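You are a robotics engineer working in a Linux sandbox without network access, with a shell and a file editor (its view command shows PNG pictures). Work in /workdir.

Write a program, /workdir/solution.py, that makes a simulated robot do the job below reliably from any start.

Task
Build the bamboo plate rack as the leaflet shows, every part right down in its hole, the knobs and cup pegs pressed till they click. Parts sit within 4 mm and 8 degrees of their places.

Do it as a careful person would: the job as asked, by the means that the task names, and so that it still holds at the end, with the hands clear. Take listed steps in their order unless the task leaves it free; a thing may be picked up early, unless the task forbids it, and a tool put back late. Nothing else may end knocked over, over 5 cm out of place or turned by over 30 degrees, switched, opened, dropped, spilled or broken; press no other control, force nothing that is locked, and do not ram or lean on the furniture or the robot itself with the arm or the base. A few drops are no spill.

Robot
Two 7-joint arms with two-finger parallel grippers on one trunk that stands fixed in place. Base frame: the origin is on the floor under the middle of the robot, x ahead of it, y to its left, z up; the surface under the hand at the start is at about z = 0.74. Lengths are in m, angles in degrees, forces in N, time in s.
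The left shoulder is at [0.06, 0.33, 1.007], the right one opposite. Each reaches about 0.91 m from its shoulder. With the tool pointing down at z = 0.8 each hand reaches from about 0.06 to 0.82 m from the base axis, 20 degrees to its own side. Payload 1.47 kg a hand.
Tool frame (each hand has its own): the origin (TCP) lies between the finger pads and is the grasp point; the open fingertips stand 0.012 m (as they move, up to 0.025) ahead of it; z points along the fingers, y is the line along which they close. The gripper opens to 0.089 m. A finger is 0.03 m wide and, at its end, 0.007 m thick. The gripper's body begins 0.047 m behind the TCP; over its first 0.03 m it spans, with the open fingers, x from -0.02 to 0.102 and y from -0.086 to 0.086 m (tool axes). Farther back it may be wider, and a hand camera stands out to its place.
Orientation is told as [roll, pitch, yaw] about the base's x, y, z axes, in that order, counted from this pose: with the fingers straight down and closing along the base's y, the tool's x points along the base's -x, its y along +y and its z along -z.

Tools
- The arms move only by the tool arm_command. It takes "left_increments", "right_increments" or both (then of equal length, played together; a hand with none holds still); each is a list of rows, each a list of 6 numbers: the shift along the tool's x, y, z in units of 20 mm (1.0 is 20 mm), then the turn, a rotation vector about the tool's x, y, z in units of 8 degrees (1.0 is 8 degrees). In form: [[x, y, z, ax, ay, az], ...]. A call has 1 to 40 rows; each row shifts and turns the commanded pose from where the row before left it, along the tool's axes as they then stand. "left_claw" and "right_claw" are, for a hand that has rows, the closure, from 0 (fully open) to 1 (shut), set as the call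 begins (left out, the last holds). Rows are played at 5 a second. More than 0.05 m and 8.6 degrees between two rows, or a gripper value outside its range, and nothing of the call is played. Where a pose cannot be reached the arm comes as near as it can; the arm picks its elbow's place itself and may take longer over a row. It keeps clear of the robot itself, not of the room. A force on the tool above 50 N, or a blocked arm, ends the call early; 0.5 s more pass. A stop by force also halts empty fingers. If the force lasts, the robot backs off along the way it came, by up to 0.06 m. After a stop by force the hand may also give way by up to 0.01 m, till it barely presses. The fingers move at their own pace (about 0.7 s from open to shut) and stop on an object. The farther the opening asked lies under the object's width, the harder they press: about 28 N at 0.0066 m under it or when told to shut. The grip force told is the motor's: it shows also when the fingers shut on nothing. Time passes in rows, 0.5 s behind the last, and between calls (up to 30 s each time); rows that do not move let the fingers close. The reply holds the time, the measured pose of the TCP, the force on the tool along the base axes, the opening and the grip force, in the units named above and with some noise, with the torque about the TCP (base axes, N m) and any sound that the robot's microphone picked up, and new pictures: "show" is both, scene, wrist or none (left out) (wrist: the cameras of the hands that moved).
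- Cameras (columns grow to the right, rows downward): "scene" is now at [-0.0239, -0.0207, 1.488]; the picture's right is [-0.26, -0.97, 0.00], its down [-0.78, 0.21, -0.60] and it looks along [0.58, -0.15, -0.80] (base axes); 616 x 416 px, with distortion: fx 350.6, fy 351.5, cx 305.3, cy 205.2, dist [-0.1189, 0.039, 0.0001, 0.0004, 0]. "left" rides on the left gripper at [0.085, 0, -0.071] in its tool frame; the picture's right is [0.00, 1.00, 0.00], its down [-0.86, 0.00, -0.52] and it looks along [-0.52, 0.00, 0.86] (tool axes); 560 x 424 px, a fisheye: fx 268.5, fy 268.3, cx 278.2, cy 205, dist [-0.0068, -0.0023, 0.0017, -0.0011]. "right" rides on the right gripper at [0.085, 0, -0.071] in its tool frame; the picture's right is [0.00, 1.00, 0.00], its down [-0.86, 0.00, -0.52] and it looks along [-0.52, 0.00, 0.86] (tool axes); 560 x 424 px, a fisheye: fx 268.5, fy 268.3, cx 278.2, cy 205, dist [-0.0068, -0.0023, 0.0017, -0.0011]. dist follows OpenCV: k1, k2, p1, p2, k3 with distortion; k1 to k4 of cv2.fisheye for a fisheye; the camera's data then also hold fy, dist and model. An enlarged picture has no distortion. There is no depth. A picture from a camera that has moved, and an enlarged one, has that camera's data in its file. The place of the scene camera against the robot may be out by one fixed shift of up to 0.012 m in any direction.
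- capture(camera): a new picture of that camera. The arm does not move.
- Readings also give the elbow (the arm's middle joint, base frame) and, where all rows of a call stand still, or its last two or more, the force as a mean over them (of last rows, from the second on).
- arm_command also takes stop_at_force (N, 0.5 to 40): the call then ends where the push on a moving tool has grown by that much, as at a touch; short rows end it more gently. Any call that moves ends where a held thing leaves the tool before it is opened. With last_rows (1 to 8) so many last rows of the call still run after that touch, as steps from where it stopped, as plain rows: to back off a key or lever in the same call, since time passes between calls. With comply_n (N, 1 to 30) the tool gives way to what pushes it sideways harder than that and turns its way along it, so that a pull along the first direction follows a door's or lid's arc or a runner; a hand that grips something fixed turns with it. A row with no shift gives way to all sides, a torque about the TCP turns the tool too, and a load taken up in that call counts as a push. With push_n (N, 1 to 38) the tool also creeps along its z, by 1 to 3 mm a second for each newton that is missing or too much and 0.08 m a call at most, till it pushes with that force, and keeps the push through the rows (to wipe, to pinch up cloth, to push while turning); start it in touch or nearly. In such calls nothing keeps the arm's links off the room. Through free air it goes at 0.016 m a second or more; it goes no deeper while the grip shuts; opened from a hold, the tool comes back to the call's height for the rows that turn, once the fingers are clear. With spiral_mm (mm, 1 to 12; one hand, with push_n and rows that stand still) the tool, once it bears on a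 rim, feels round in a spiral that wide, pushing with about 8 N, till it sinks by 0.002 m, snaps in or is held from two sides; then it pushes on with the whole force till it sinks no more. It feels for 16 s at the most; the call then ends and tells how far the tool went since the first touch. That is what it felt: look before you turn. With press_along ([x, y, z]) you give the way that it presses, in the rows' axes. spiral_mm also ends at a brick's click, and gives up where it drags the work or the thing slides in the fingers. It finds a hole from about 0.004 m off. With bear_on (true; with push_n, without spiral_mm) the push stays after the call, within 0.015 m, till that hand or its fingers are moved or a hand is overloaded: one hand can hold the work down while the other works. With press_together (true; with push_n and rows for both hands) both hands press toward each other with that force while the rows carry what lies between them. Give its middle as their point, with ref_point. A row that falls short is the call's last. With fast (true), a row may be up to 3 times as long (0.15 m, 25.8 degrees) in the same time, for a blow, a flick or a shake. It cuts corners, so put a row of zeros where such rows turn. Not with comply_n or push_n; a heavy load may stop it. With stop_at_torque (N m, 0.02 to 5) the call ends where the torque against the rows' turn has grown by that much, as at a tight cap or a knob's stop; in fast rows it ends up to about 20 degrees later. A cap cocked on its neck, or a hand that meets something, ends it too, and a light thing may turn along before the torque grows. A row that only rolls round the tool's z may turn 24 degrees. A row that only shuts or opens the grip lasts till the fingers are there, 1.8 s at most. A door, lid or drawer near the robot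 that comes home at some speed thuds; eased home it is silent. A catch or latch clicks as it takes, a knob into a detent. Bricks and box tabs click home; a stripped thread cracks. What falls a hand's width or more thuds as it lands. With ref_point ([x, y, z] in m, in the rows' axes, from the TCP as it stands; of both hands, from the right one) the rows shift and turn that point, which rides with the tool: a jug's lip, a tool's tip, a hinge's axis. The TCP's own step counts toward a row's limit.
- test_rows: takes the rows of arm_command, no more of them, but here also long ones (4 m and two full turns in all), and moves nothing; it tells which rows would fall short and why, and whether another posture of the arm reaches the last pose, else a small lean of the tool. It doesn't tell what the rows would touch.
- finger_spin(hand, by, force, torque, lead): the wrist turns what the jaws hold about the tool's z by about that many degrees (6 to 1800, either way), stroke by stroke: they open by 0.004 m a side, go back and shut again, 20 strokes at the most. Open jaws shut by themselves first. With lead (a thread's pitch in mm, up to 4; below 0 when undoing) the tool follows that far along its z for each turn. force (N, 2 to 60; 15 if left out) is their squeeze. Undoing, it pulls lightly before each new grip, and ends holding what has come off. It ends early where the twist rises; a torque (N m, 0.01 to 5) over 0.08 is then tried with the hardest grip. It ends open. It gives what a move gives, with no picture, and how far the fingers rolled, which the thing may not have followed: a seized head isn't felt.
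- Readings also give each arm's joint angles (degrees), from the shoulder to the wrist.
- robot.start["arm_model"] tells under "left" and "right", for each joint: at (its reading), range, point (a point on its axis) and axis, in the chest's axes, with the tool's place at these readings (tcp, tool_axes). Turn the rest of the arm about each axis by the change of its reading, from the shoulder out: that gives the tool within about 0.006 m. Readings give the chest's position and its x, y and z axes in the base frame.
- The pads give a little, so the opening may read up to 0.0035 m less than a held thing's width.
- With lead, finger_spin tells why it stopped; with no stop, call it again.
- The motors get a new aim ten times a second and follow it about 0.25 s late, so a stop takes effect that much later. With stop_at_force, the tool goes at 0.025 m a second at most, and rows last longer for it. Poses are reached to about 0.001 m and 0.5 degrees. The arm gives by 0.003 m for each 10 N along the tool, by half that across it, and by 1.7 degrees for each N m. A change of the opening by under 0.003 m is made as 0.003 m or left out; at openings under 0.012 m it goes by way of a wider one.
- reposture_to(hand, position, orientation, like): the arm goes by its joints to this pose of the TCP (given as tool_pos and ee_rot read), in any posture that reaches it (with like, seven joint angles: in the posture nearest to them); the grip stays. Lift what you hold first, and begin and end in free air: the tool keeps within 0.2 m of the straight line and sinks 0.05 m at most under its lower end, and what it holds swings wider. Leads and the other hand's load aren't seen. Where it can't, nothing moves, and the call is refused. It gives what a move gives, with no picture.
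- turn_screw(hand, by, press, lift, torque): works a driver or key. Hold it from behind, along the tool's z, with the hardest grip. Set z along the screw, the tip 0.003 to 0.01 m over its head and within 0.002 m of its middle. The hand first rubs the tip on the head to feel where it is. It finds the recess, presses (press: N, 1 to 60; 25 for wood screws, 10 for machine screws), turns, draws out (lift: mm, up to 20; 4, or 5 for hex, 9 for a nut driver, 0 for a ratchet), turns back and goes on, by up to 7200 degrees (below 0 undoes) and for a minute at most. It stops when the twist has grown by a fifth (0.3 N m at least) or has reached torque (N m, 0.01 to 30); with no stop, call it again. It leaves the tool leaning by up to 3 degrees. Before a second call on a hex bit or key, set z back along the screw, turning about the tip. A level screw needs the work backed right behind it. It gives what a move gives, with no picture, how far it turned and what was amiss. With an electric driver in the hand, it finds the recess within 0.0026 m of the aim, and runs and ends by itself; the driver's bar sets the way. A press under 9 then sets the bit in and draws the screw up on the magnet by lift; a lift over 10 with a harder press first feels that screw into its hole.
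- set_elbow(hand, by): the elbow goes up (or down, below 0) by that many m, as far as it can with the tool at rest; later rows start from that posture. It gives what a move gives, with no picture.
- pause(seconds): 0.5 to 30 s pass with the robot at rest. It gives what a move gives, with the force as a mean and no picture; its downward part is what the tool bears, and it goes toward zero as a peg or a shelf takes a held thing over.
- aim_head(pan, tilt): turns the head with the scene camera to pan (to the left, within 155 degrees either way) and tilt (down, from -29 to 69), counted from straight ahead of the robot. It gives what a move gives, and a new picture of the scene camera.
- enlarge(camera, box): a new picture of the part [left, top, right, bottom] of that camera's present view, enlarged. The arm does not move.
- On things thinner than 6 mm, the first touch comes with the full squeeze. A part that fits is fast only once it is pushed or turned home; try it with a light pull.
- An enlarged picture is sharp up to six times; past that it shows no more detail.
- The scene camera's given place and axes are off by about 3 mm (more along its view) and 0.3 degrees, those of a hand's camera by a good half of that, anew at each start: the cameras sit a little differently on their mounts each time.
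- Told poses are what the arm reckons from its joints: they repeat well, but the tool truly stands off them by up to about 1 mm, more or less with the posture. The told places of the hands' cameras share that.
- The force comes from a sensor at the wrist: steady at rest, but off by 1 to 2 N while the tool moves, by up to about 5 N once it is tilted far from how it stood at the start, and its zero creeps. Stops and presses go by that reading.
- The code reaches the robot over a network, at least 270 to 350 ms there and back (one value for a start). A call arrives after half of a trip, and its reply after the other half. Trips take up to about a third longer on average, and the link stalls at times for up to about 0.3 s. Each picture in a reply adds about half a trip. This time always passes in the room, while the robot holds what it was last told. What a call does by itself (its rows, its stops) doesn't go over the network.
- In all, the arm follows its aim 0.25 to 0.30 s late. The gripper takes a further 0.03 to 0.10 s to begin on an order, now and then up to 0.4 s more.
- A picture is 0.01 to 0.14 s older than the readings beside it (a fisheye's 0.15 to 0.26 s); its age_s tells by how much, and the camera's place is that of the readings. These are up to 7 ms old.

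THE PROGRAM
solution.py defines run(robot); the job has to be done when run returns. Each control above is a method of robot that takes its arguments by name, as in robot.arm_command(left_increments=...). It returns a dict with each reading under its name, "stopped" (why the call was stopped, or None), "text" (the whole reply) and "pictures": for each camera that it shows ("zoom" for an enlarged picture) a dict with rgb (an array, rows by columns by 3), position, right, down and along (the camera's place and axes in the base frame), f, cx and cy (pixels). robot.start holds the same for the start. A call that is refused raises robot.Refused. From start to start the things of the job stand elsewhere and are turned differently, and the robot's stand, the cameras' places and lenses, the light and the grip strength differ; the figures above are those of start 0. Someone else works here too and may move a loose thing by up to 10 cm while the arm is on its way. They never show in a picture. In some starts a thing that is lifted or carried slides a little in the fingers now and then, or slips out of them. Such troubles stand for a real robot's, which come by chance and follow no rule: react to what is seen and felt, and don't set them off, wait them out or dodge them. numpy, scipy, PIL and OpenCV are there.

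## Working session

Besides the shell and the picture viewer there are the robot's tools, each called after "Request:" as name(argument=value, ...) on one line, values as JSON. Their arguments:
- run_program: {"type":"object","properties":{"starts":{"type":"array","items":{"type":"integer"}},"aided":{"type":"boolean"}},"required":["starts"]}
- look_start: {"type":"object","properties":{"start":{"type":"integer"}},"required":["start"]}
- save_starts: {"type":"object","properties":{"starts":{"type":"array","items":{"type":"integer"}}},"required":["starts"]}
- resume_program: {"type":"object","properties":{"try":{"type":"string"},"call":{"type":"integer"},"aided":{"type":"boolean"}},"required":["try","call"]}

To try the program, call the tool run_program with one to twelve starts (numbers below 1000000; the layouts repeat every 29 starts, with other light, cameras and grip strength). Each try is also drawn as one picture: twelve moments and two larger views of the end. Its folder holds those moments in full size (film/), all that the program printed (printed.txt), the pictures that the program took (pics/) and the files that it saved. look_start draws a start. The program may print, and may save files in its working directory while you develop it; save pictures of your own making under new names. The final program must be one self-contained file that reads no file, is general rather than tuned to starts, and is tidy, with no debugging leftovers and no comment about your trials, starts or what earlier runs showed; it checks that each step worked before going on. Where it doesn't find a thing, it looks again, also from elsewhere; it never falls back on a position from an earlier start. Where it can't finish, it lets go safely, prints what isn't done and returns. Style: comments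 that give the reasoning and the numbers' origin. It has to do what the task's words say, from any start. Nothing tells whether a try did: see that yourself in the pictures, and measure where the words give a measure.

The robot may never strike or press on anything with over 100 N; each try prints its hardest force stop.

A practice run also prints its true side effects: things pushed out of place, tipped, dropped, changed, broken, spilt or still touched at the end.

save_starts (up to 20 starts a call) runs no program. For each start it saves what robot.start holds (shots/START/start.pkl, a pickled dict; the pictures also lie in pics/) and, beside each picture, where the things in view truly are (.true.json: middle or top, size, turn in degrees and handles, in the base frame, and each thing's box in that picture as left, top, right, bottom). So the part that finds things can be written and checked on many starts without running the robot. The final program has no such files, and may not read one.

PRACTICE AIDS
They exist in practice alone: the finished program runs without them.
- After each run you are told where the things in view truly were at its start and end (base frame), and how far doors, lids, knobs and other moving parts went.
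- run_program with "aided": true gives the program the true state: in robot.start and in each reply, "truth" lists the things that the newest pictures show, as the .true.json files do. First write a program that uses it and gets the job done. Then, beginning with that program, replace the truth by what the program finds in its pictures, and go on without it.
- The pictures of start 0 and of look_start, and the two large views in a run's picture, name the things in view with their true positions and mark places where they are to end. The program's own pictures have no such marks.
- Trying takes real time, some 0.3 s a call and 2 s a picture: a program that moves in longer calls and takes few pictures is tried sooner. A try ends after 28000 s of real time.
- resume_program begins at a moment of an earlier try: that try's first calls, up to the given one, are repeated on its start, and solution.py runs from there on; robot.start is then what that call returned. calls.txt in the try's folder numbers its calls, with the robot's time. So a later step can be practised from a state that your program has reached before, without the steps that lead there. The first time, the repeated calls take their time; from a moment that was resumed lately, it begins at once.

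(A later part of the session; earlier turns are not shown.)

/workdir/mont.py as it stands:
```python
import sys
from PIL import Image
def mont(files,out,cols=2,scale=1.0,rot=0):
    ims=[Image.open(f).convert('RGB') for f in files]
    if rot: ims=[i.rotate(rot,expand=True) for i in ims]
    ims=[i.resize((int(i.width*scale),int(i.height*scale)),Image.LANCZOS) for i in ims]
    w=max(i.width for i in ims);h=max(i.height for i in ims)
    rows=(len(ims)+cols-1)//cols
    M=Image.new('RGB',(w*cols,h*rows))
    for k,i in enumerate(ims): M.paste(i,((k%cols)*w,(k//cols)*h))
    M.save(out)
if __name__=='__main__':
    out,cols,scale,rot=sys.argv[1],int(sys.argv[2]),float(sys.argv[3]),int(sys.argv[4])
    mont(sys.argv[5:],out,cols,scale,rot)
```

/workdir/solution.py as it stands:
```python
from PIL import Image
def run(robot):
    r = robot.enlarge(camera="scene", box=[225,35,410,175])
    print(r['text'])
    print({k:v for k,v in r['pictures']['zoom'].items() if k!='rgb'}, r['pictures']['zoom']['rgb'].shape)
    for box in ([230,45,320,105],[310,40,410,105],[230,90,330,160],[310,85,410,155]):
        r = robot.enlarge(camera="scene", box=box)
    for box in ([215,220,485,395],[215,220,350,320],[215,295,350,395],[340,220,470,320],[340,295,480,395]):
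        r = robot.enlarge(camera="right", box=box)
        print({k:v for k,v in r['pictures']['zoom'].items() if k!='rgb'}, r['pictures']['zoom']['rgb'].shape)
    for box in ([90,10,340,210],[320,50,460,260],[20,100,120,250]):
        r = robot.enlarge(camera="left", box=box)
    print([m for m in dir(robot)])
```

View /workdir/v/a.png

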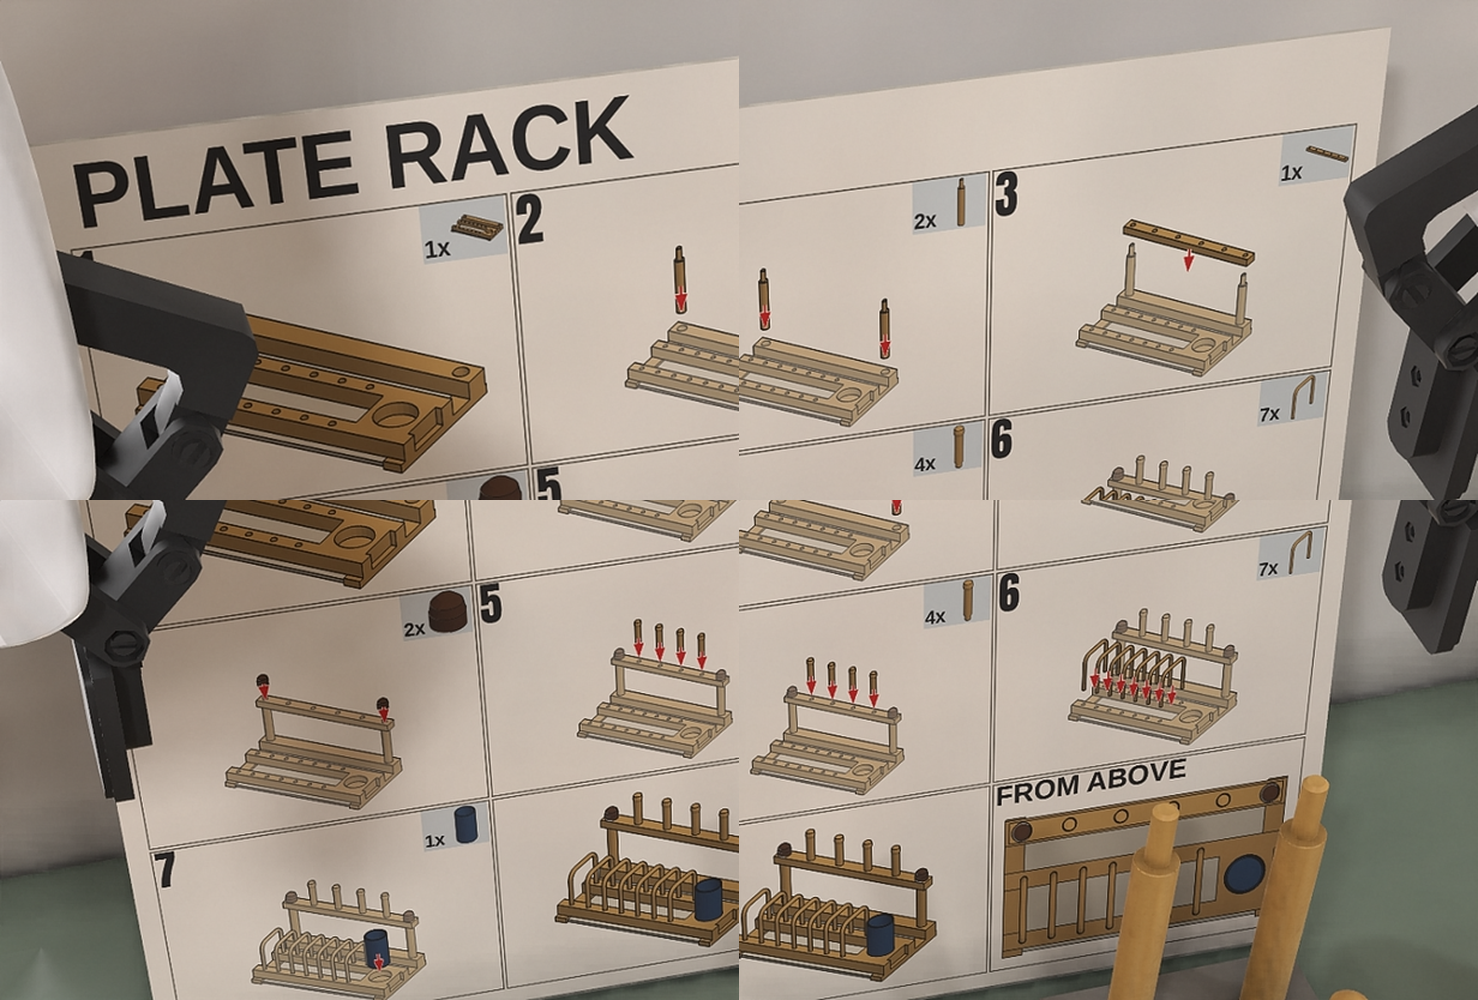

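View /workdir/v/b.png

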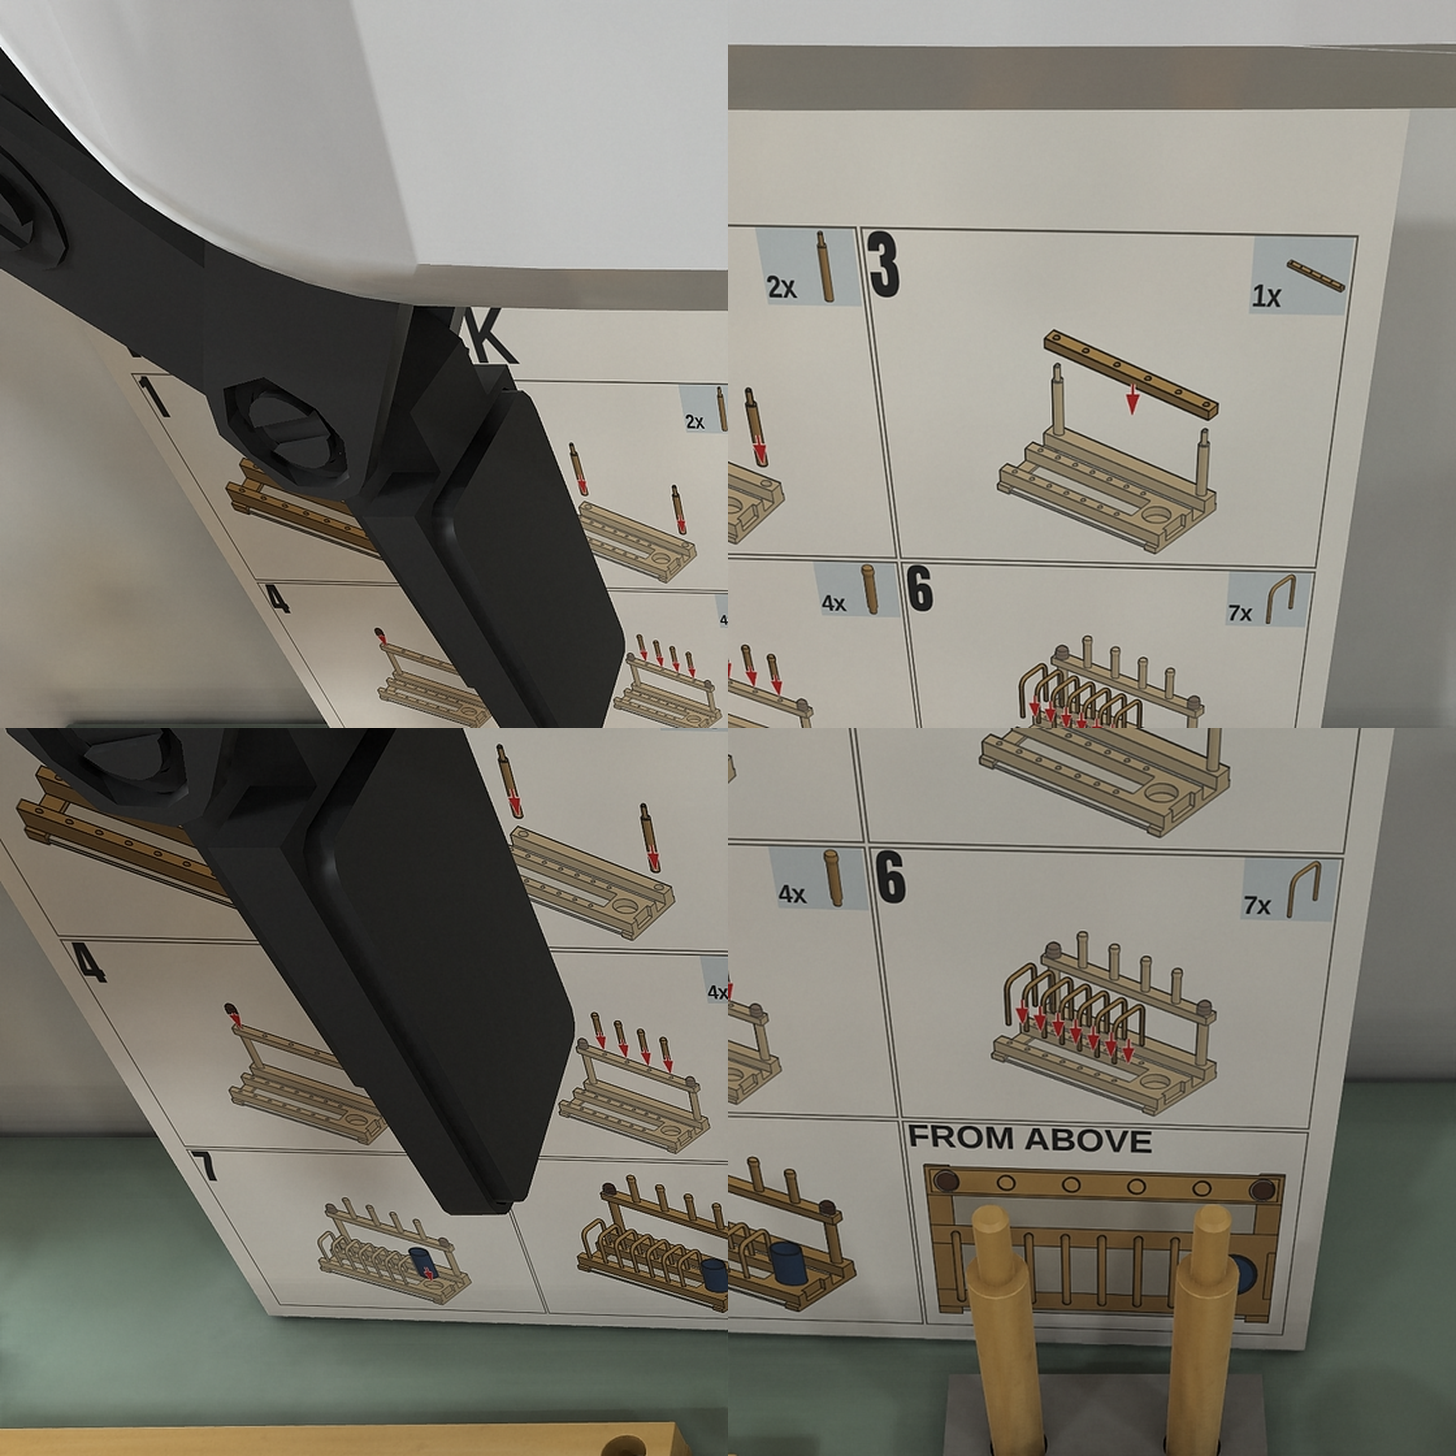

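View /workdir/v/c.png

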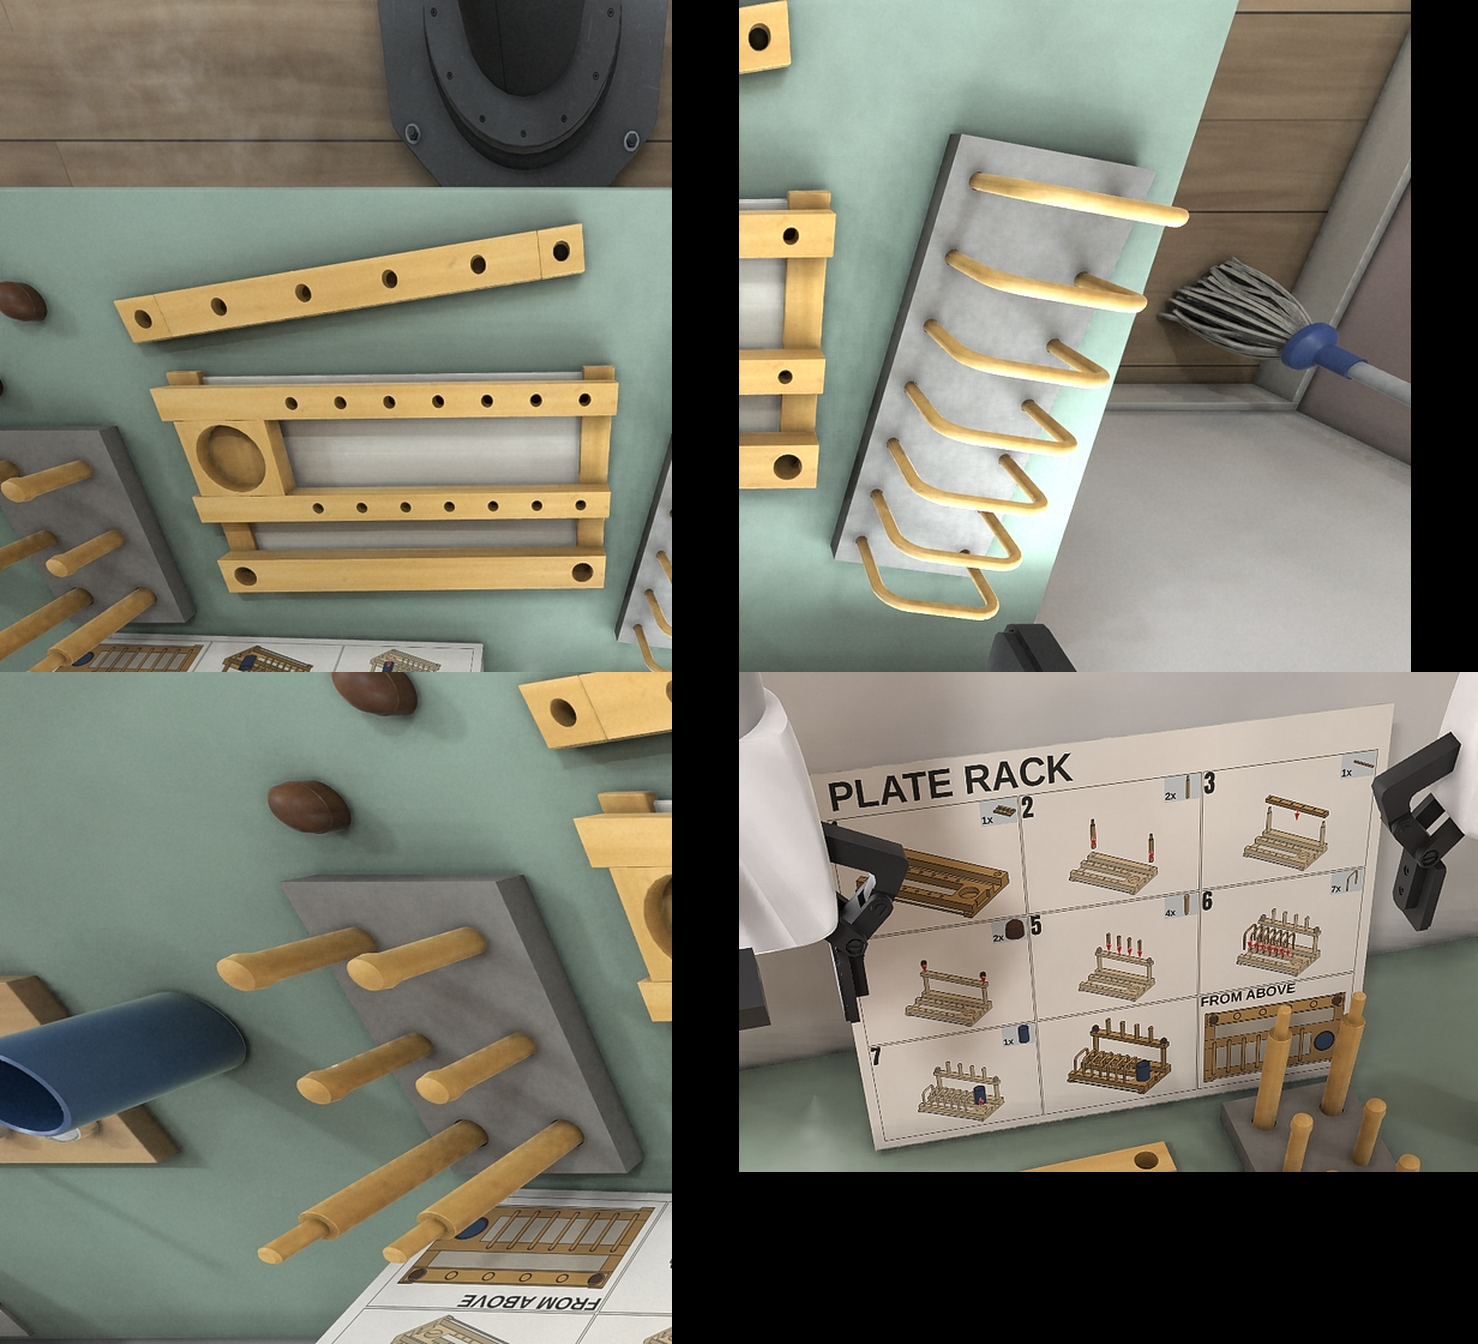

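```bash
cd /workdir; python3 mont.py v/a.png 3 0.9 0 $(for s in 1 2 3 4 5 6 7 8 9 10 11 12; do echo shots/$s/pics/000_scene.png; done); python3 mont.py v/b.png 3 1 180 $(for s in 0 3 7 9 14 18; do echo shots/$s/pics/000_left.png shots/$s/pics/000_right.png; done)
python3 - <<'E'
import pickle
for s in range(20):
    d=pickle.load(open(f'/workdir/shots/{s}/start.pkl','rb'))
    print(s,d['left_tool_pos'],d['left_ee_rot'],d['right_tool_pos'],d['right_ee_rot'],d['chest position'],d['head pan, tilt'],d['pictures']['left']['f'],d['pictures']['scene']['f'], d['left_joint angles'], d['right_joint angles'])
E
```

```text
0 [0.4627, 0.0144, 1.0826] [0.0, 0.0, 0.1] [0.4511, -0.388, 1.0862] [0.0, 0.0, 0.0] [-0.0001, -0.0, 1.007] [-14.9, 53.4] 268.5 350.6 [24.6, 6.9, 14.7, 89.9, -1.8, 83.5, -140.6] [-61.8, -23.6, 42.7, 113.4, 15.8, 84.6, 156.9]
1 [0.4429, 0.1327, 1.0504] [0.1, 0.0, 0.0] [0.4154, -0.2041, 1.0791] [0.0, -0.1, 0.1] [0.0001, 0.0002, 1.0069] [-9.8, 56.8] 268.5 338.0 [56.1, -10.5, -26.3, 113.3, -4.8, 76.3, -148.6] [80.0, -31.7, -45.5, 117.3, -22.1, 86.4, -139.4]
2 [0.4623, 0.0248, 1.0124] [0.0, 0.0, 0.0] [0.413, -0.404, 1.0346] [-0.2, -0.1, 0.1] [-0.0001, -0.0, 1.0068] [-10.8, 54.3] 268.5 352.9 [24.8, 5.5, 13.1, 103.1, -1.3, 71.6, -141.8] [-63.4, -32.6, 40.8, 127.6, 20.9, 78.8, 148.3]
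3 [0.4716, 0.6415, 1.02] [0.0, 0.0, 0.0] [0.4085, -0.2163, 1.0366] [-0.1, 0.0, 0.0] [0.0001, 0.0003, 1.007] [-4.5, 52.5] 268.5 307.1 [-24.7, 7.6, -13.3, 99.2, 1.8, 73.4, 141.6] [78.8, -35.5, -46.9, 125.7, -25.4, 81.3, -138.0]
4 [0.456, 0.0807, 1.0186] [0.0, 0.0, 0.0] [0.4419, -0.3625, 1.0819] [-0.1, 0.0, 0.0] [0.0, -0.0, 1.007] [-16.0, 53.9] 268.5 285.9 [27.7, -2.0, 4.4, 110.7, 0.2, 71.3, -147.9] [-60.8, -27.8, 43.3, 116.0, 18.7, 85.2, 157.5]
5 [0.4402, 0.1431, 1.0411] [0.0, 0.1, 0.1] [0.4451, -0.2555, 1.0864] [0.0, 0.0, 0.0] [-0.0, 0.0001, 1.007] [-9.7, 53.6] 268.5 295.5 [40.4, -10.9, -12.9, 116.1, -2.5, 74.7, -151.6] [93.7, -43.2, -55.9, 111.9, -34.6, 94.9, -136.7]
6 [0.3806, 0.5701, 1.0853] [0.0, 0.0, 0.0] [0.403, -0.2269, 1.034] [-0.1, 0.0, 0.1] [0.0001, -0.0003, 1.0071] [-6.1, 53.7] 268.5 282.5 [-47.8, -15.3, 9.4, 113.2, 2.5, 81.9, 140.9] [77.3, -37.8, -46.1, 127.4, -26.6, 81.9, -138.1]
7 [0.4171, 0.2006, 1.071] [0.1, 0.0, -0.1] [0.4477, -0.2188, 1.0906] [-0.1, 0.0, 0.0] [0.0001, 0.0001, 1.0071] [-4.5, 52.1] 268.5 269.5 [37.9, -20.0, -14.8, 119.2, -5.2, 80.3, -155.2] [98.5, -39.3, -57.7, 109.5, -32.5, 93.5, -134.4]
8 [0.4395, 0.1449, 1.0215] [0.0, 0.0, 0.0] [0.3778, -0.2671, 1.0812] [0.0, -0.1, 0.0] [-0.0001, -0.0001, 1.0072] [-6.2, 52.8] 268.5 276.0 [40.1, -11.0, -12.9, 119.4, -2.6, 71.4, -151.8] [73.2, -45.2, -40.3, 124.3, -27.4, 92.8, -139.1]
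9 [0.3774, 0.1043, 1.0619] [0.2, 0.0, 0.0] [0.4646, -0.2637, 1.026] [0.0, 0.0, 0.0] [0.0002, -0.0, 1.0069] [-10.4, 60.4] 268.5 292.5 [46.4, -17.5, -9.3, 119.0, -3.0, 78.5, -141.8] [78.9, -28.7, -57.5, 120.0, -24.5, 77.6, -149.5]
10 [0.4083, 0.2173, 1.0591] [0.0, 0.0, 0.0] [0.4072, -0.2198, 1.0687] [0.0, 0.0, 0.0] [-0.0002, -0.0, 1.007] [-6.3, 51.8] 268.5 286.3 [37.2, -22.9, -15.7, 123.4, -6.2, 78.9, -156.2] [78.0, -35.2, -44.5, 121.0, -23.9, 86.1, -139.1]
11 [0.4283, 0.1733, 1.0624] [0.0, 0.0, -0.1] [0.3935, -0.2443, 1.0981] [0.0, -0.2, 0.3] [0.0001, 0.0002, 1.0069] [-8.0, 55.5] 268.5 284.5 [39.4, -15.9, -14.1, 117.1, -3.9, 78.3, -153.5] [76.4, -39.6, -41.6, 118.7, -25.2, 92.7, -139.5]
12 [0.4608, 0.0438, 1.0062] [0.0, 0.0, 0.0] [0.3909, -0.3107, 1.0643] [0.0, 0.0, 0.0] [-0.0003, 0.0002, 1.0071] [-11.4, 54.8] 268.5 288.7 [24.9, 3.1, 10.9, 106.8, -0.7, 70.1, -143.9] [59.8, -41.2, -39.4, 126.6, -24.8, 87.7, -150.9]
13 [0.4769, 0.6339, 0.9918] [0.0, 0.0, 0.0] [0.4191, -0.1959, 1.0343] [0.0, 0.0, 0.1] [-0.0001, -0.0002, 1.0071] [-12.1, 50.7] 268.5 285.2 [4.4, 10.8, -43.9, 103.0, 8.0, 69.3, 138.1] [80.4, -30.6, -48.1, 123.6, -22.8, 78.9, -138.9]
14 [0.5333, 0.0215, 1.0416] [-0.1, 0.0, 0.2] [0.4074, -0.286, 1.0983] [0.0, 0.0, 0.2] [0.0001, -0.0001, 1.0071] [-8.7, 51.5] 268.5 261.5 [12.9, 18.9, 25.2, 82.3, -8.0, 80.5, -141.6] [80.4, -45.1, -46.6, 116.8, -31.2, 96.7, -140.5]
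15 [0.4338, 0.1612, 1.0185] [0.0, 0.0, 0.1] [0.4238, -0.1858, 1.0502] [-0.1, -0.1, 0.0] [-0.0, 0.0, 1.007] [-2.4, 54.8] 268.5 338.0 [39.5, -13.4, -13.8, 122.1, -3.4, 71.0, -152.8] [82.7, -28.8, -48.8, 119.8, -21.6, 80.8, -138.7]
16 [0.4348, 0.1591, 1.0369] [-0.1, 0.0, 0.2] [0.3959, -0.2387, 1.0874] [0.0, 0.0, 0.1] [0.0001, 0.0, 1.007] [-4.2, 56.8] 268.5 297.0 [39.9, -13.4, -13.8, 119.1, -3.2, 74.0, -152.5] [76.6, -38.9, -42.3, 120.0, -25.0, 90.7, -139.1]
17 [0.3761, 0.1095, 1.0842] [0.0, 0.0, 0.1] [0.4092, -0.3433, 1.0435] [0.0, 0.0, 0.1] [-0.0, -0.0001, 1.0071] [-11.0, 53.4] 268.5 282.0 [60.4, -19.5, -21.0, 115.9, -7.0, 82.5, -138.5] [-60.9, -38.8, 43.6, 127.3, 25.8, 83.6, 152.5]
18 [0.4351, 0.1583, 0.9921] [0.0, 0.0, 0.0] [0.4082, -0.219, 1.0327] [-0.2, -0.1, 0.0] [0.0001, 0.0001, 1.0069] [7.0, 57.0] 268.5 319.4 [39.3, -12.1, -13.6, 125.3, -3.1, 66.6, -152.7] [78.5, -36.0, -46.9, 126.5, -26.0, 80.9, -137.9]
19 [0.4202, 0.1938, 1.055] [0.0, 0.0, 0.0] [0.4317, -0.1652, 1.0432] [0.0, 0.0, 0.2] [0.0, 0.0001, 1.007] [-1.7, 56.4] 268.5 302.4 [38.5, -19.0, -15.1, 120.9, -5.0, 77.5, -154.7] [82.7, -23.5, -49.3, 118.5, -18.0, 77.9, -140.4]
```

View /workdir/v/a.png

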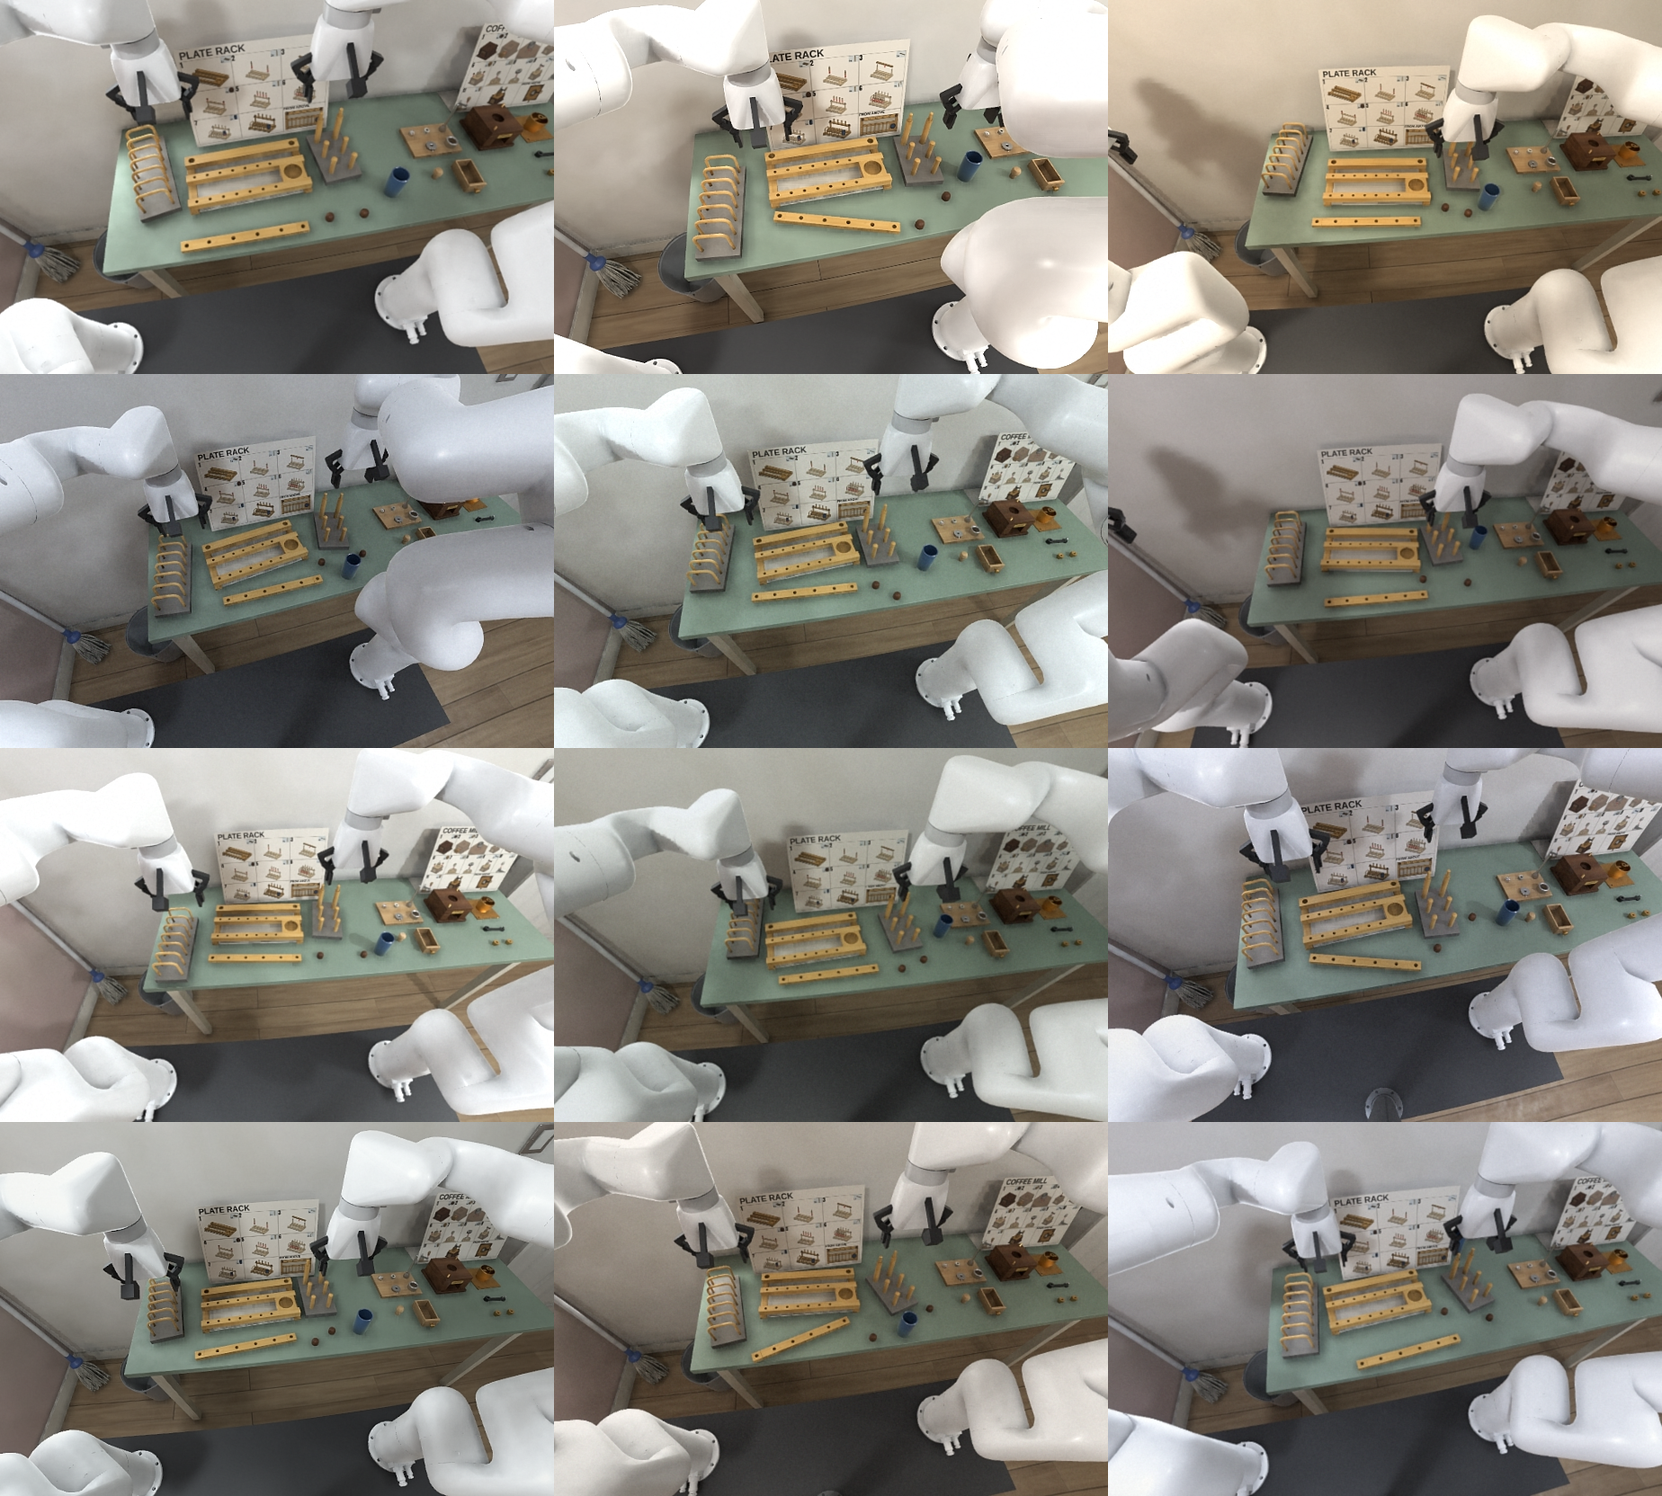

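View /workdir/v/b.png

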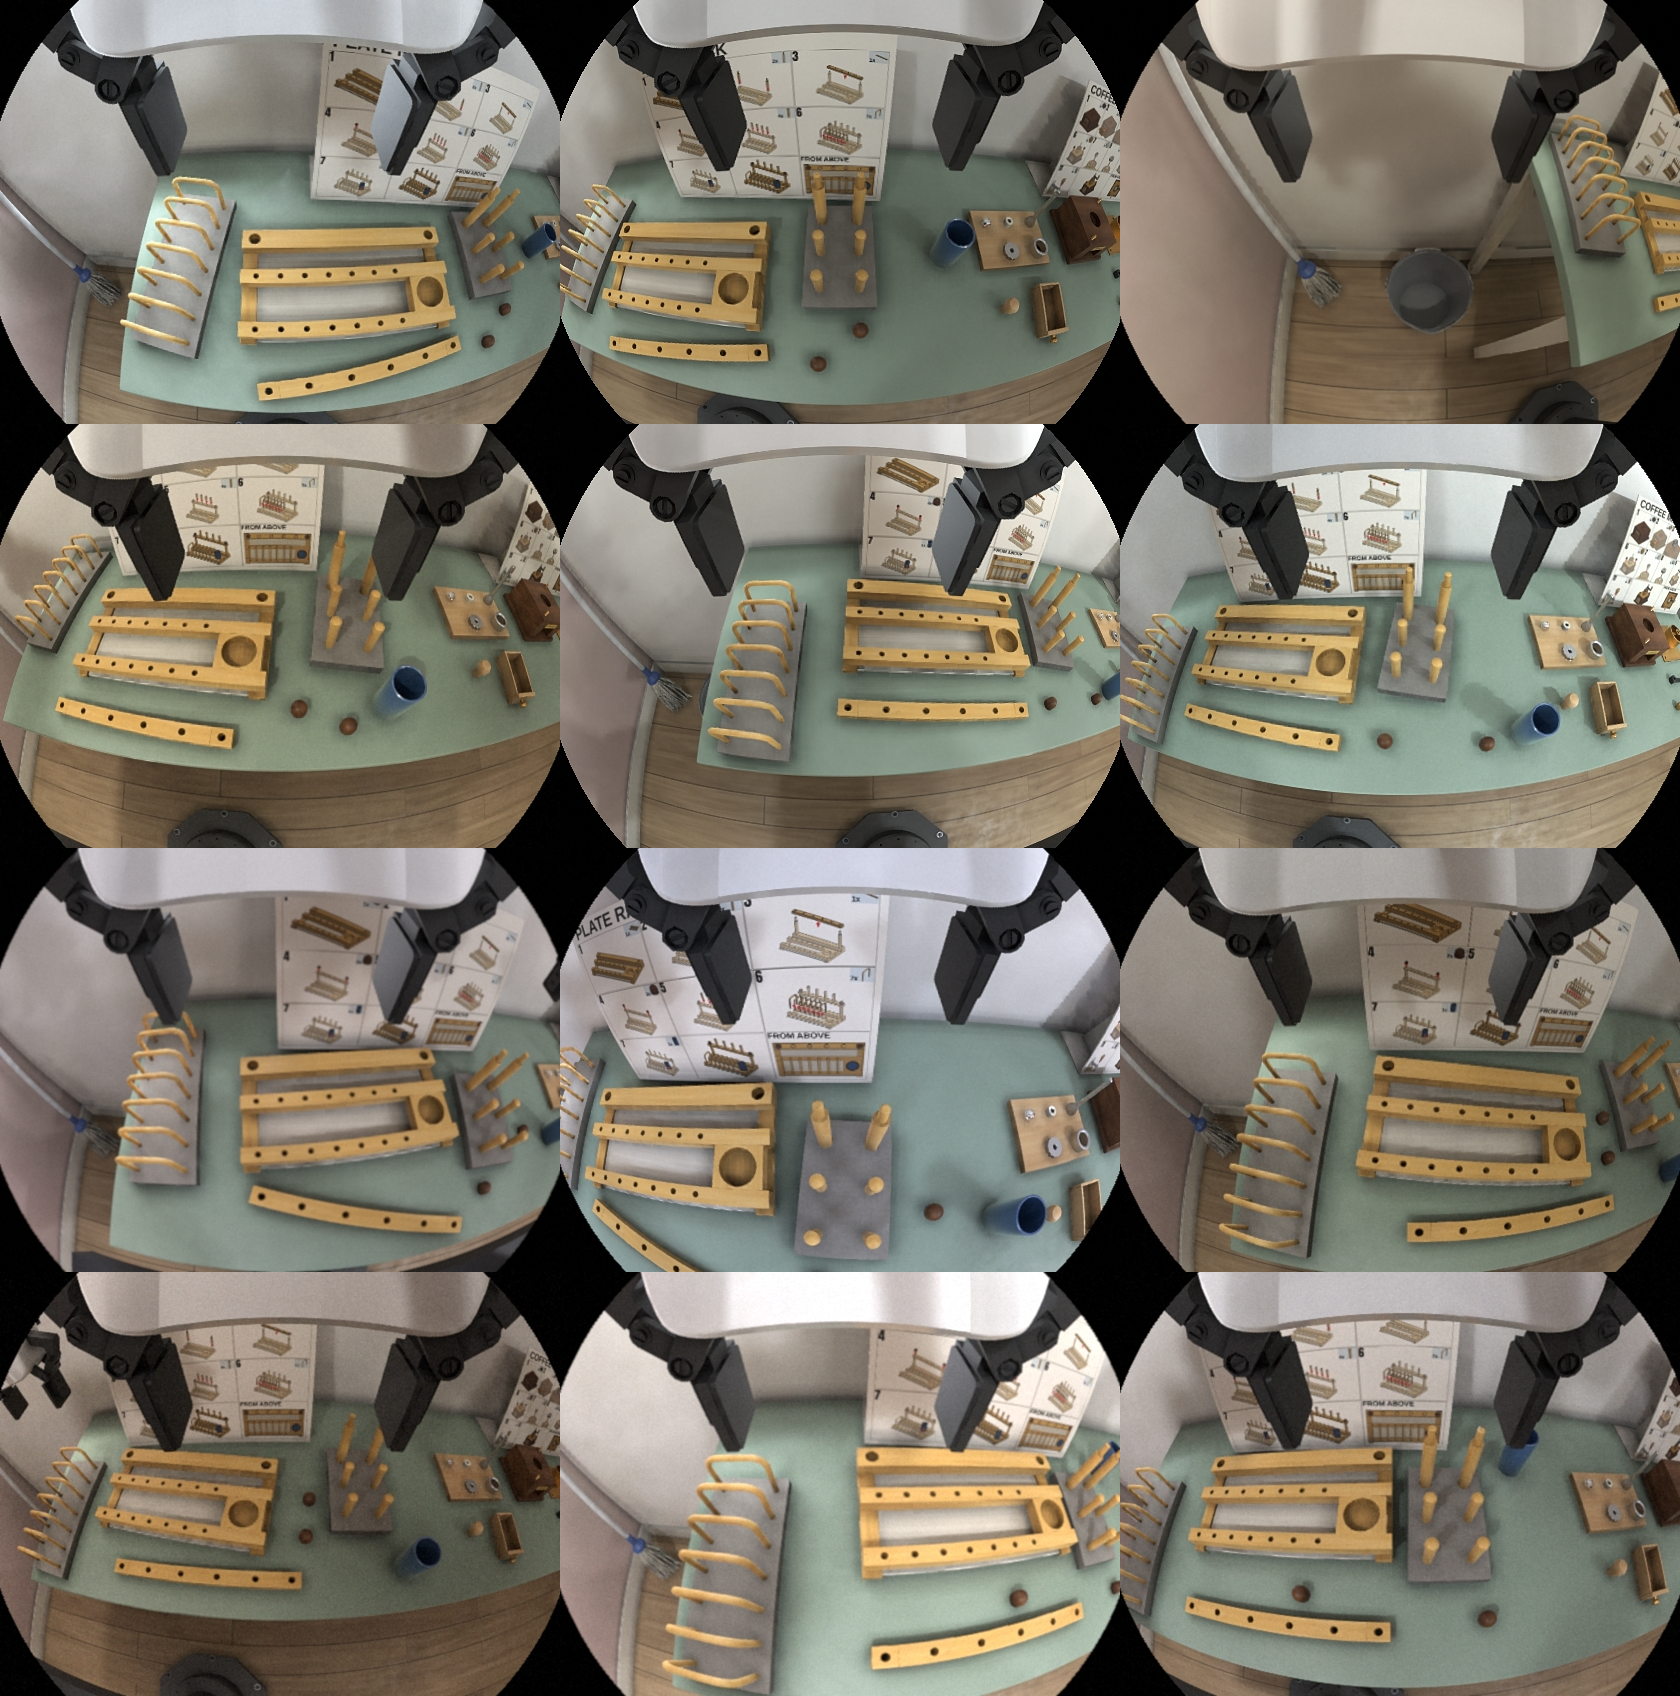

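```bash
mkdir -p /workdir/dev; cd /workdir; cat > dev/xlib.py <<'E'
import numpy as np, cv2, pickle, time
from scipy.spatial.transform import Rotation as Rot
R0=np.diag([-1.,1,-1])
def ori(yaw=0,tilt=0,roll=0):
    return Rot.from_euler('xyz',[roll,-tilt,yaw],degrees=True).as_matrix()@R0
def rd(r,h):
    return np.array(r[h+'_tool_pos']),Rot.from_euler('xyz',r[h+'_ee_rot'],degrees=True).as_matrix()@R0
def rows(p,R,q,Q,step=0.04,turn=8,n=None):
    rv=Rot.from_matrix(R.T@Q).as_rotvec()
    if n is None: n=int(max(1,np.ceil(np.linalg.norm(q-p)/step),np.ceil(np.degrees(np.linalg.norm(rv))/turn)))
    out=[];C=R.copy()
    for i in range(n):
        out.append([*(C.T@(q-p)/n/0.02),*(np.degrees(rv)/n/8)])
        C=C@Rot.from_rotvec(rv/n).as_matrix()
    return [[float(x) for x in r] for r in out]
def project(pic,P):
    P=np.atleast_2d(P)-pic['position']
    X=np.stack([P@pic['right'],P@pic['down'],P@pic['along']],-1)
    if pic.get('model')=='fisheye':
        r=np.hypot(X[:,0],X[:,1]);t=np.arctan2(r,X[:,2]);k=pic['dist']
        td=t*(1+k[0]*t**2+k[1]*t**4+k[2]*t**6+k[3]*t**8)
        xy=X[:,:2]*(td/np.maximum(r,1e-9))[:,None]
    else:
        xy=X[:,:2]/X[:,2:]
        if 'dist' in pic:
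            k=pic['dist'];r2=(xy**2).sum(1)
            xy=xy*(1+k[0]*r2+k[1]*r2**2)[:,None]
    return xy*[pic['f'],pic.get('fy',pic['f'])]+[pic['cx'],pic['cy']]
class X:
    def __init__(s,robot):
        s.robot=robot;s.r=robot.start;s.log=[];s.cam=dict(robot.start.get('pictures',{}))
    def pose(s,h): return rd(s.r,h)
    def call(s,name,tag='',**k):
        r=getattr(s.robot,name)(**k)
        if 'left_tool_pos' in r: s.r=r
        for c,p in r.get('pictures',{}).items(): s.cam[c]=p
        s.log.append((name,tag,k,r,s.r if s.r is not r else None))
        return r
    def go(s,h,q,Q=None,claw=None,step=0.04,n=None,still=0,tag='',**k):
        p,R=s.pose(h)
        if Q is None: Q=R
        rw=rows(p,R,np.array(q,float),Q,step,n=n)+[[0.]*6]*still
        a={h+'_increments':rw}
        if claw is not None: a[h+'_claw']=claw
        r=s.call('arm_command',tag,**a,**k)
        s.say(h,tag,np.array(q))
        return r
    def say(s,h,tag='',q=None):
        r=s.r
        print(tag,'t',r['time_s'],h,r[h+'_tool_pos'],'' if q is None else 'err %s'%np.round((np.array(r[h+'_tool_pos'])-q)*1e3,1),r[h+'_ee_rot'],'F',r[h+'_force'],'w',r[h+'_width'],r[h+'_gripper_force'],'J',r[h+'_joint angles'],r['stopped'] or '')
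    def zoom(s,h,P,half,tag=''):
        c=dict(s.cam[h])
        if h!='scene':
            p,R=s.pose(h)
            c.update(position=p+R@[0.085,0,-0.071],right=R@[0,1,0],down=R@[-0.8564,0,-0.5165],along=R@[-0.5165,0,0.8564])
        u,v=project(c,P)[0]
        return s.call('enlarge',tag,camera=h,box=[int(u-half),int(v-half),int(u+half),int(v+half)])
    def save(s):
        pickle.dump(s.log,open('log.pkl','wb'))
E
cat > dev/e1.py <<'E'
def run(robot):
    x=X(robot)
    print(robot.start['truth'] if 'truth' in robot.start else None)
    try:
        r=x.go('left',[0.52,0.0,0.95],ori(0),show='wrist')
        print(r['text']); print(r.keys())
        x.zoom('left',[0.5,-0.0,0.776],110)
        x.zoom('left',[0.565,0.056,0.776],35)
        x.zoom('left',[0.43,0.03,0.776],35)
        r=x.go('left',[0.50,0.05,0.86],ori(0),show='wrist')
        x.zoom('left',[0.43,0.05,0.776],45)
        x.zoom('left',[0.565,0.056,0.776],45)
        r=x.go('left',[0.42,0.03,0.84],ori(0),show='wrist')
        x.zoom('left',[0.375,0.02,0.756],70)
        r=x.go('left',[0.42,0.03,0.95],ori(0))
        r=x.go('left',[0.45,0.19,0.95],ori(0))
        r=x.go('left',[0.40,0.19,0.88],ori(0,10),show='wrist')
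        x.zoom('left',[0.406,0.193,0.79],100)
        r=x.go('left',[0.40,0.19,1.0],ori(0,0))
        r=x.go('right',[0.48,-0.385,0.90],ori(0,15),show='wrist')
        x.zoom('right',[0.48,-0.385,0.79],100)
        x.zoom('right',[0.6,-0.385,0.83],80)
        r=x.go('right',[0.36,-0.385,0.90],ori(0,15))
        r=x.go('right',[0.36,-0.385,0.80],ori(0,15),show='wrist')
        x.zoom('right',[0.365,-0.354,0.75],45)
        x.zoom('right',[0.48,-0.385,0.79],80)
        r=x.go('right',[0.36,-0.385,1.0],ori(0,0))
        for c in (0.3,0.5,0.7,0.8,0.9,1.0):
            r=x.go('right',[0.36,-0.385,1.0],claw=c,still=4,show='wrist')
        print(robot.test_rows(right_increments=[[-15,20,4,0,0,0]]))
        print(robot.test_rows(right_increments=[[-5,5,4,0,0,0]]))
    finally: x.save()
E
cat dev/xlib.py dev/e1.py > solution.py
```

```text
(no output)
```

Request:
run_program(starts=[0], aided=true)

```text
start 0: the program ran to its end; ended at 39 s after 30 calls; force stops 0; side effects: none; picture: runs/003_start0/film.png
truly, at the start (base frame, m): plate rack frame middle [0.498, -0.094, 0.758], turned -89.0 degrees; plate hoop middle [0.406, 0.193, 0.791], turned -9.0 degrees; plate hoop middle [0.446, 0.187, 0.791], turned -9.0 degrees; plate hoop middle [0.485, 0.181, 0.791], turned -9.0 degrees; plate hoop middle [0.525, 0.175, 0.791], turned -9.0 degrees; plate hoop middle [0.564, 0.169, 0.791], turned -9.0 degrees; plate hoop middle [0.604, 0.162, 0.791], turned -9.0 degrees; plate hoop middle [0.643, 0.156, 0.791], turned -9.0 degrees; cup rail middle [0.356, -0.116, 0.748], turned -82.0 degrees; rack post middle [0.6, -0.355, 0.813], turned -90.0 degrees; rack post middle [0.6, -0.415, 0.813], turned -90.0 degrees; spoon pot middle [0.54, -0.565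, 0.782], turned 54.0 degrees; post knob middle [0.416, -0.416, 0.751], turned -123.0 degrees; post knob middle [0.365, -0.354, 0.751], turned -4.0 degrees; cup peg middle [0.54, -0.355, 0.787], turned -90.0 degrees; cup peg middle [0.54, -0.415, 0.787], turned -90.0 degrees
truly, at the end (base frame, m): plate rack frame middle [0.498, -0.094, 0.758], turned -89.0 degrees; plate hoop middle [0.406, 0.193, 0.791], turned -9.0 degrees; plate hoop middle [0.446, 0.187, 0.791], turned -9.0 degrees; plate hoop middle [0.485, 0.181, 0.791], turned -9.0 degrees; plate hoop middle [0.525, 0.175, 0.791], turned -9.0 degrees; plate hoop middle [0.564, 0.169, 0.791], turned -9.0 degrees; plate hoop middle [0.604, 0.162, 0.791], turned -9.0 degrees; plate hoop middle [0.643, 0.156, 0.791], turned -9.0 degrees; cup rail middle [0.356, -0.116, 0.748], turned -82.0 degrees; rack post middle [0.6, -0.355, 0.813], turned -90.0 degrees; rack post middle [0.6, -0.415, 0.813], turned -90.0 degrees; spoon pot middle [0.54, -0.565, 0.782], turned 54.0 degrees; post knob middle [0.416, -0.416, 0.751], turned -123.0 degrees; post knob middle [0.365, -0.354, 0.751], turned -4.0 degrees; cup peg middle [0.54, -0.355, 0.787], turned -90.0 degrees; cup peg middle [0.54, -0.415, 0.787], turned -90.0 degrees
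entre': [0.54, -0.415, 0.787], 'size': [0.017, 0.017, 0.076], 'yaw': -90.0, 'tilt': 0, 'foot_top_z': [0.749, 0.825]}], 'pictures': {}}
{'stopped': None, 'text': 'every row is in reach', 'every row is in reach': '', 'truth': [{'name': 'plate rack frame', 'centre': [0.498, -0.094, 0.758], 'size': [0.34, 0.18, 0.036], 'yaw': -89.0, 'tilt': 0, 'foot_top_z': [0.74, 0.776]}, {'name': 'plate hoop', 'centre': [0.406, 0.193, 0.791], 'size': [0.008, 0.09, 0.093], 'yaw': -9.0, 'tilt': 0, 'foot_top_z': [0.744, 0.837]}, {'name': 'plate hoop', 'centre': [0.446, 0.187, 0.791], 'size': [0.008, 0.09, 0.093], 'yaw': -9.0, 'tilt': 0, 'foot_top_z': [0.744, 0.837]}, {'name': 'plate hoop', 'centre': [0.485, 0.181, 0.791], 'size': [0.008, 0.09, 0.093], 'yaw': -9.0, 'tilt': 0, 'foot_top_z': [0.744, 0.837]}, {'name': 'plate hoop', 'centre': [0.525, 0.175, 0.791], 'size': [0.008, 0.09, 0.093], 'yaw': -9.0, 'tilt': 0, 'foot_top_z': [0.744, 0.837]}, {'name': 'plate hoop', 'centre': [0.564, 0.169, 0.791], 'size': [0.008, 0.09, 0.093], 'yaw': -9.0, 'tilt': 0, 'foot_top_z': [0.744, 0.837]}, {'name': 'plate hoop', 'centre': [0.604, 0.162, 0.791], 'size': [0.008, 0.09, 0.093], 'yaw': -9.0, 'tilt': 0, 'foot_top_z': [0.744, 0.837]}, {'name': 'plate hoop', 'centre': [0.643, 0.156, 0.791], 'size': [0.008, 0.09, 0.093], 'yaw': -9.0, 'tilt': 0, 'foot_top_z': [0.744, 0.837]}, {'name': 'cup rail', 'centre': [0.356, -0.116, 0.748], 'size': [0.33, 0.026, 0.016], 'yaw': -82.0, 'tilt': 0, 'foot_top_z': [0.74, 0.756]}, {'name': 'rack post', 'centre': [0.6, -0.355, 0.813], 'size': [0.018, 0.018, 0.135], 'yaw': -90.0, 'tilt': 0, 'foot_top_z': [0.746, 0.881]}, {'name': 'rack post', 'centre': [0.6, -0.415, 0.813], 'size': [0.018, 0.018, 0.135], 'yaw': -90.0, 'tilt': 0, 'foot_top_z': [0.746, 0.881]}, {'name': 'spoon pot',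 'centre': [0.54, -0.565, 0.782], 'size': [0.05, 0.05, 0.085], 'yaw': 54.0, 'tilt': 0, 'foot_top_z': [0.74, 0.825]}, {'name': 'post knob', 'centre': [0.416, -0.416, 0.751], 'size': [0.024, 0.024, 0.022], 'yaw': -123.0, 'tilt': 0, 'foot_top_z': [0.74, 0.762]}, {'name': 'post knob', 'centre': [0.365, -0.354, 0.751], 'size': [0.024, 0.024, 0.022], 'yaw': -4.0, 'tilt': 0, 'foot_top_z': [0.74, 0.762]}, {'name': 'cup peg', 'centre': [0.54, -0.355, 0.787], 'size': [0.017, 0.017, 0.076], 'yaw': -90.0, 'tilt': 0, 'foot_top_z': [0.749, 0.825]}, {'name': 'cup peg', 'centre': [0.54, -0.415, 0.787], 'size': [0.017, 0.017, 0.076], 'yaw': -90.0, 'tilt': 0, 'foot_top_z': [0.749, 0.825]}], 'pictures': {}}
```

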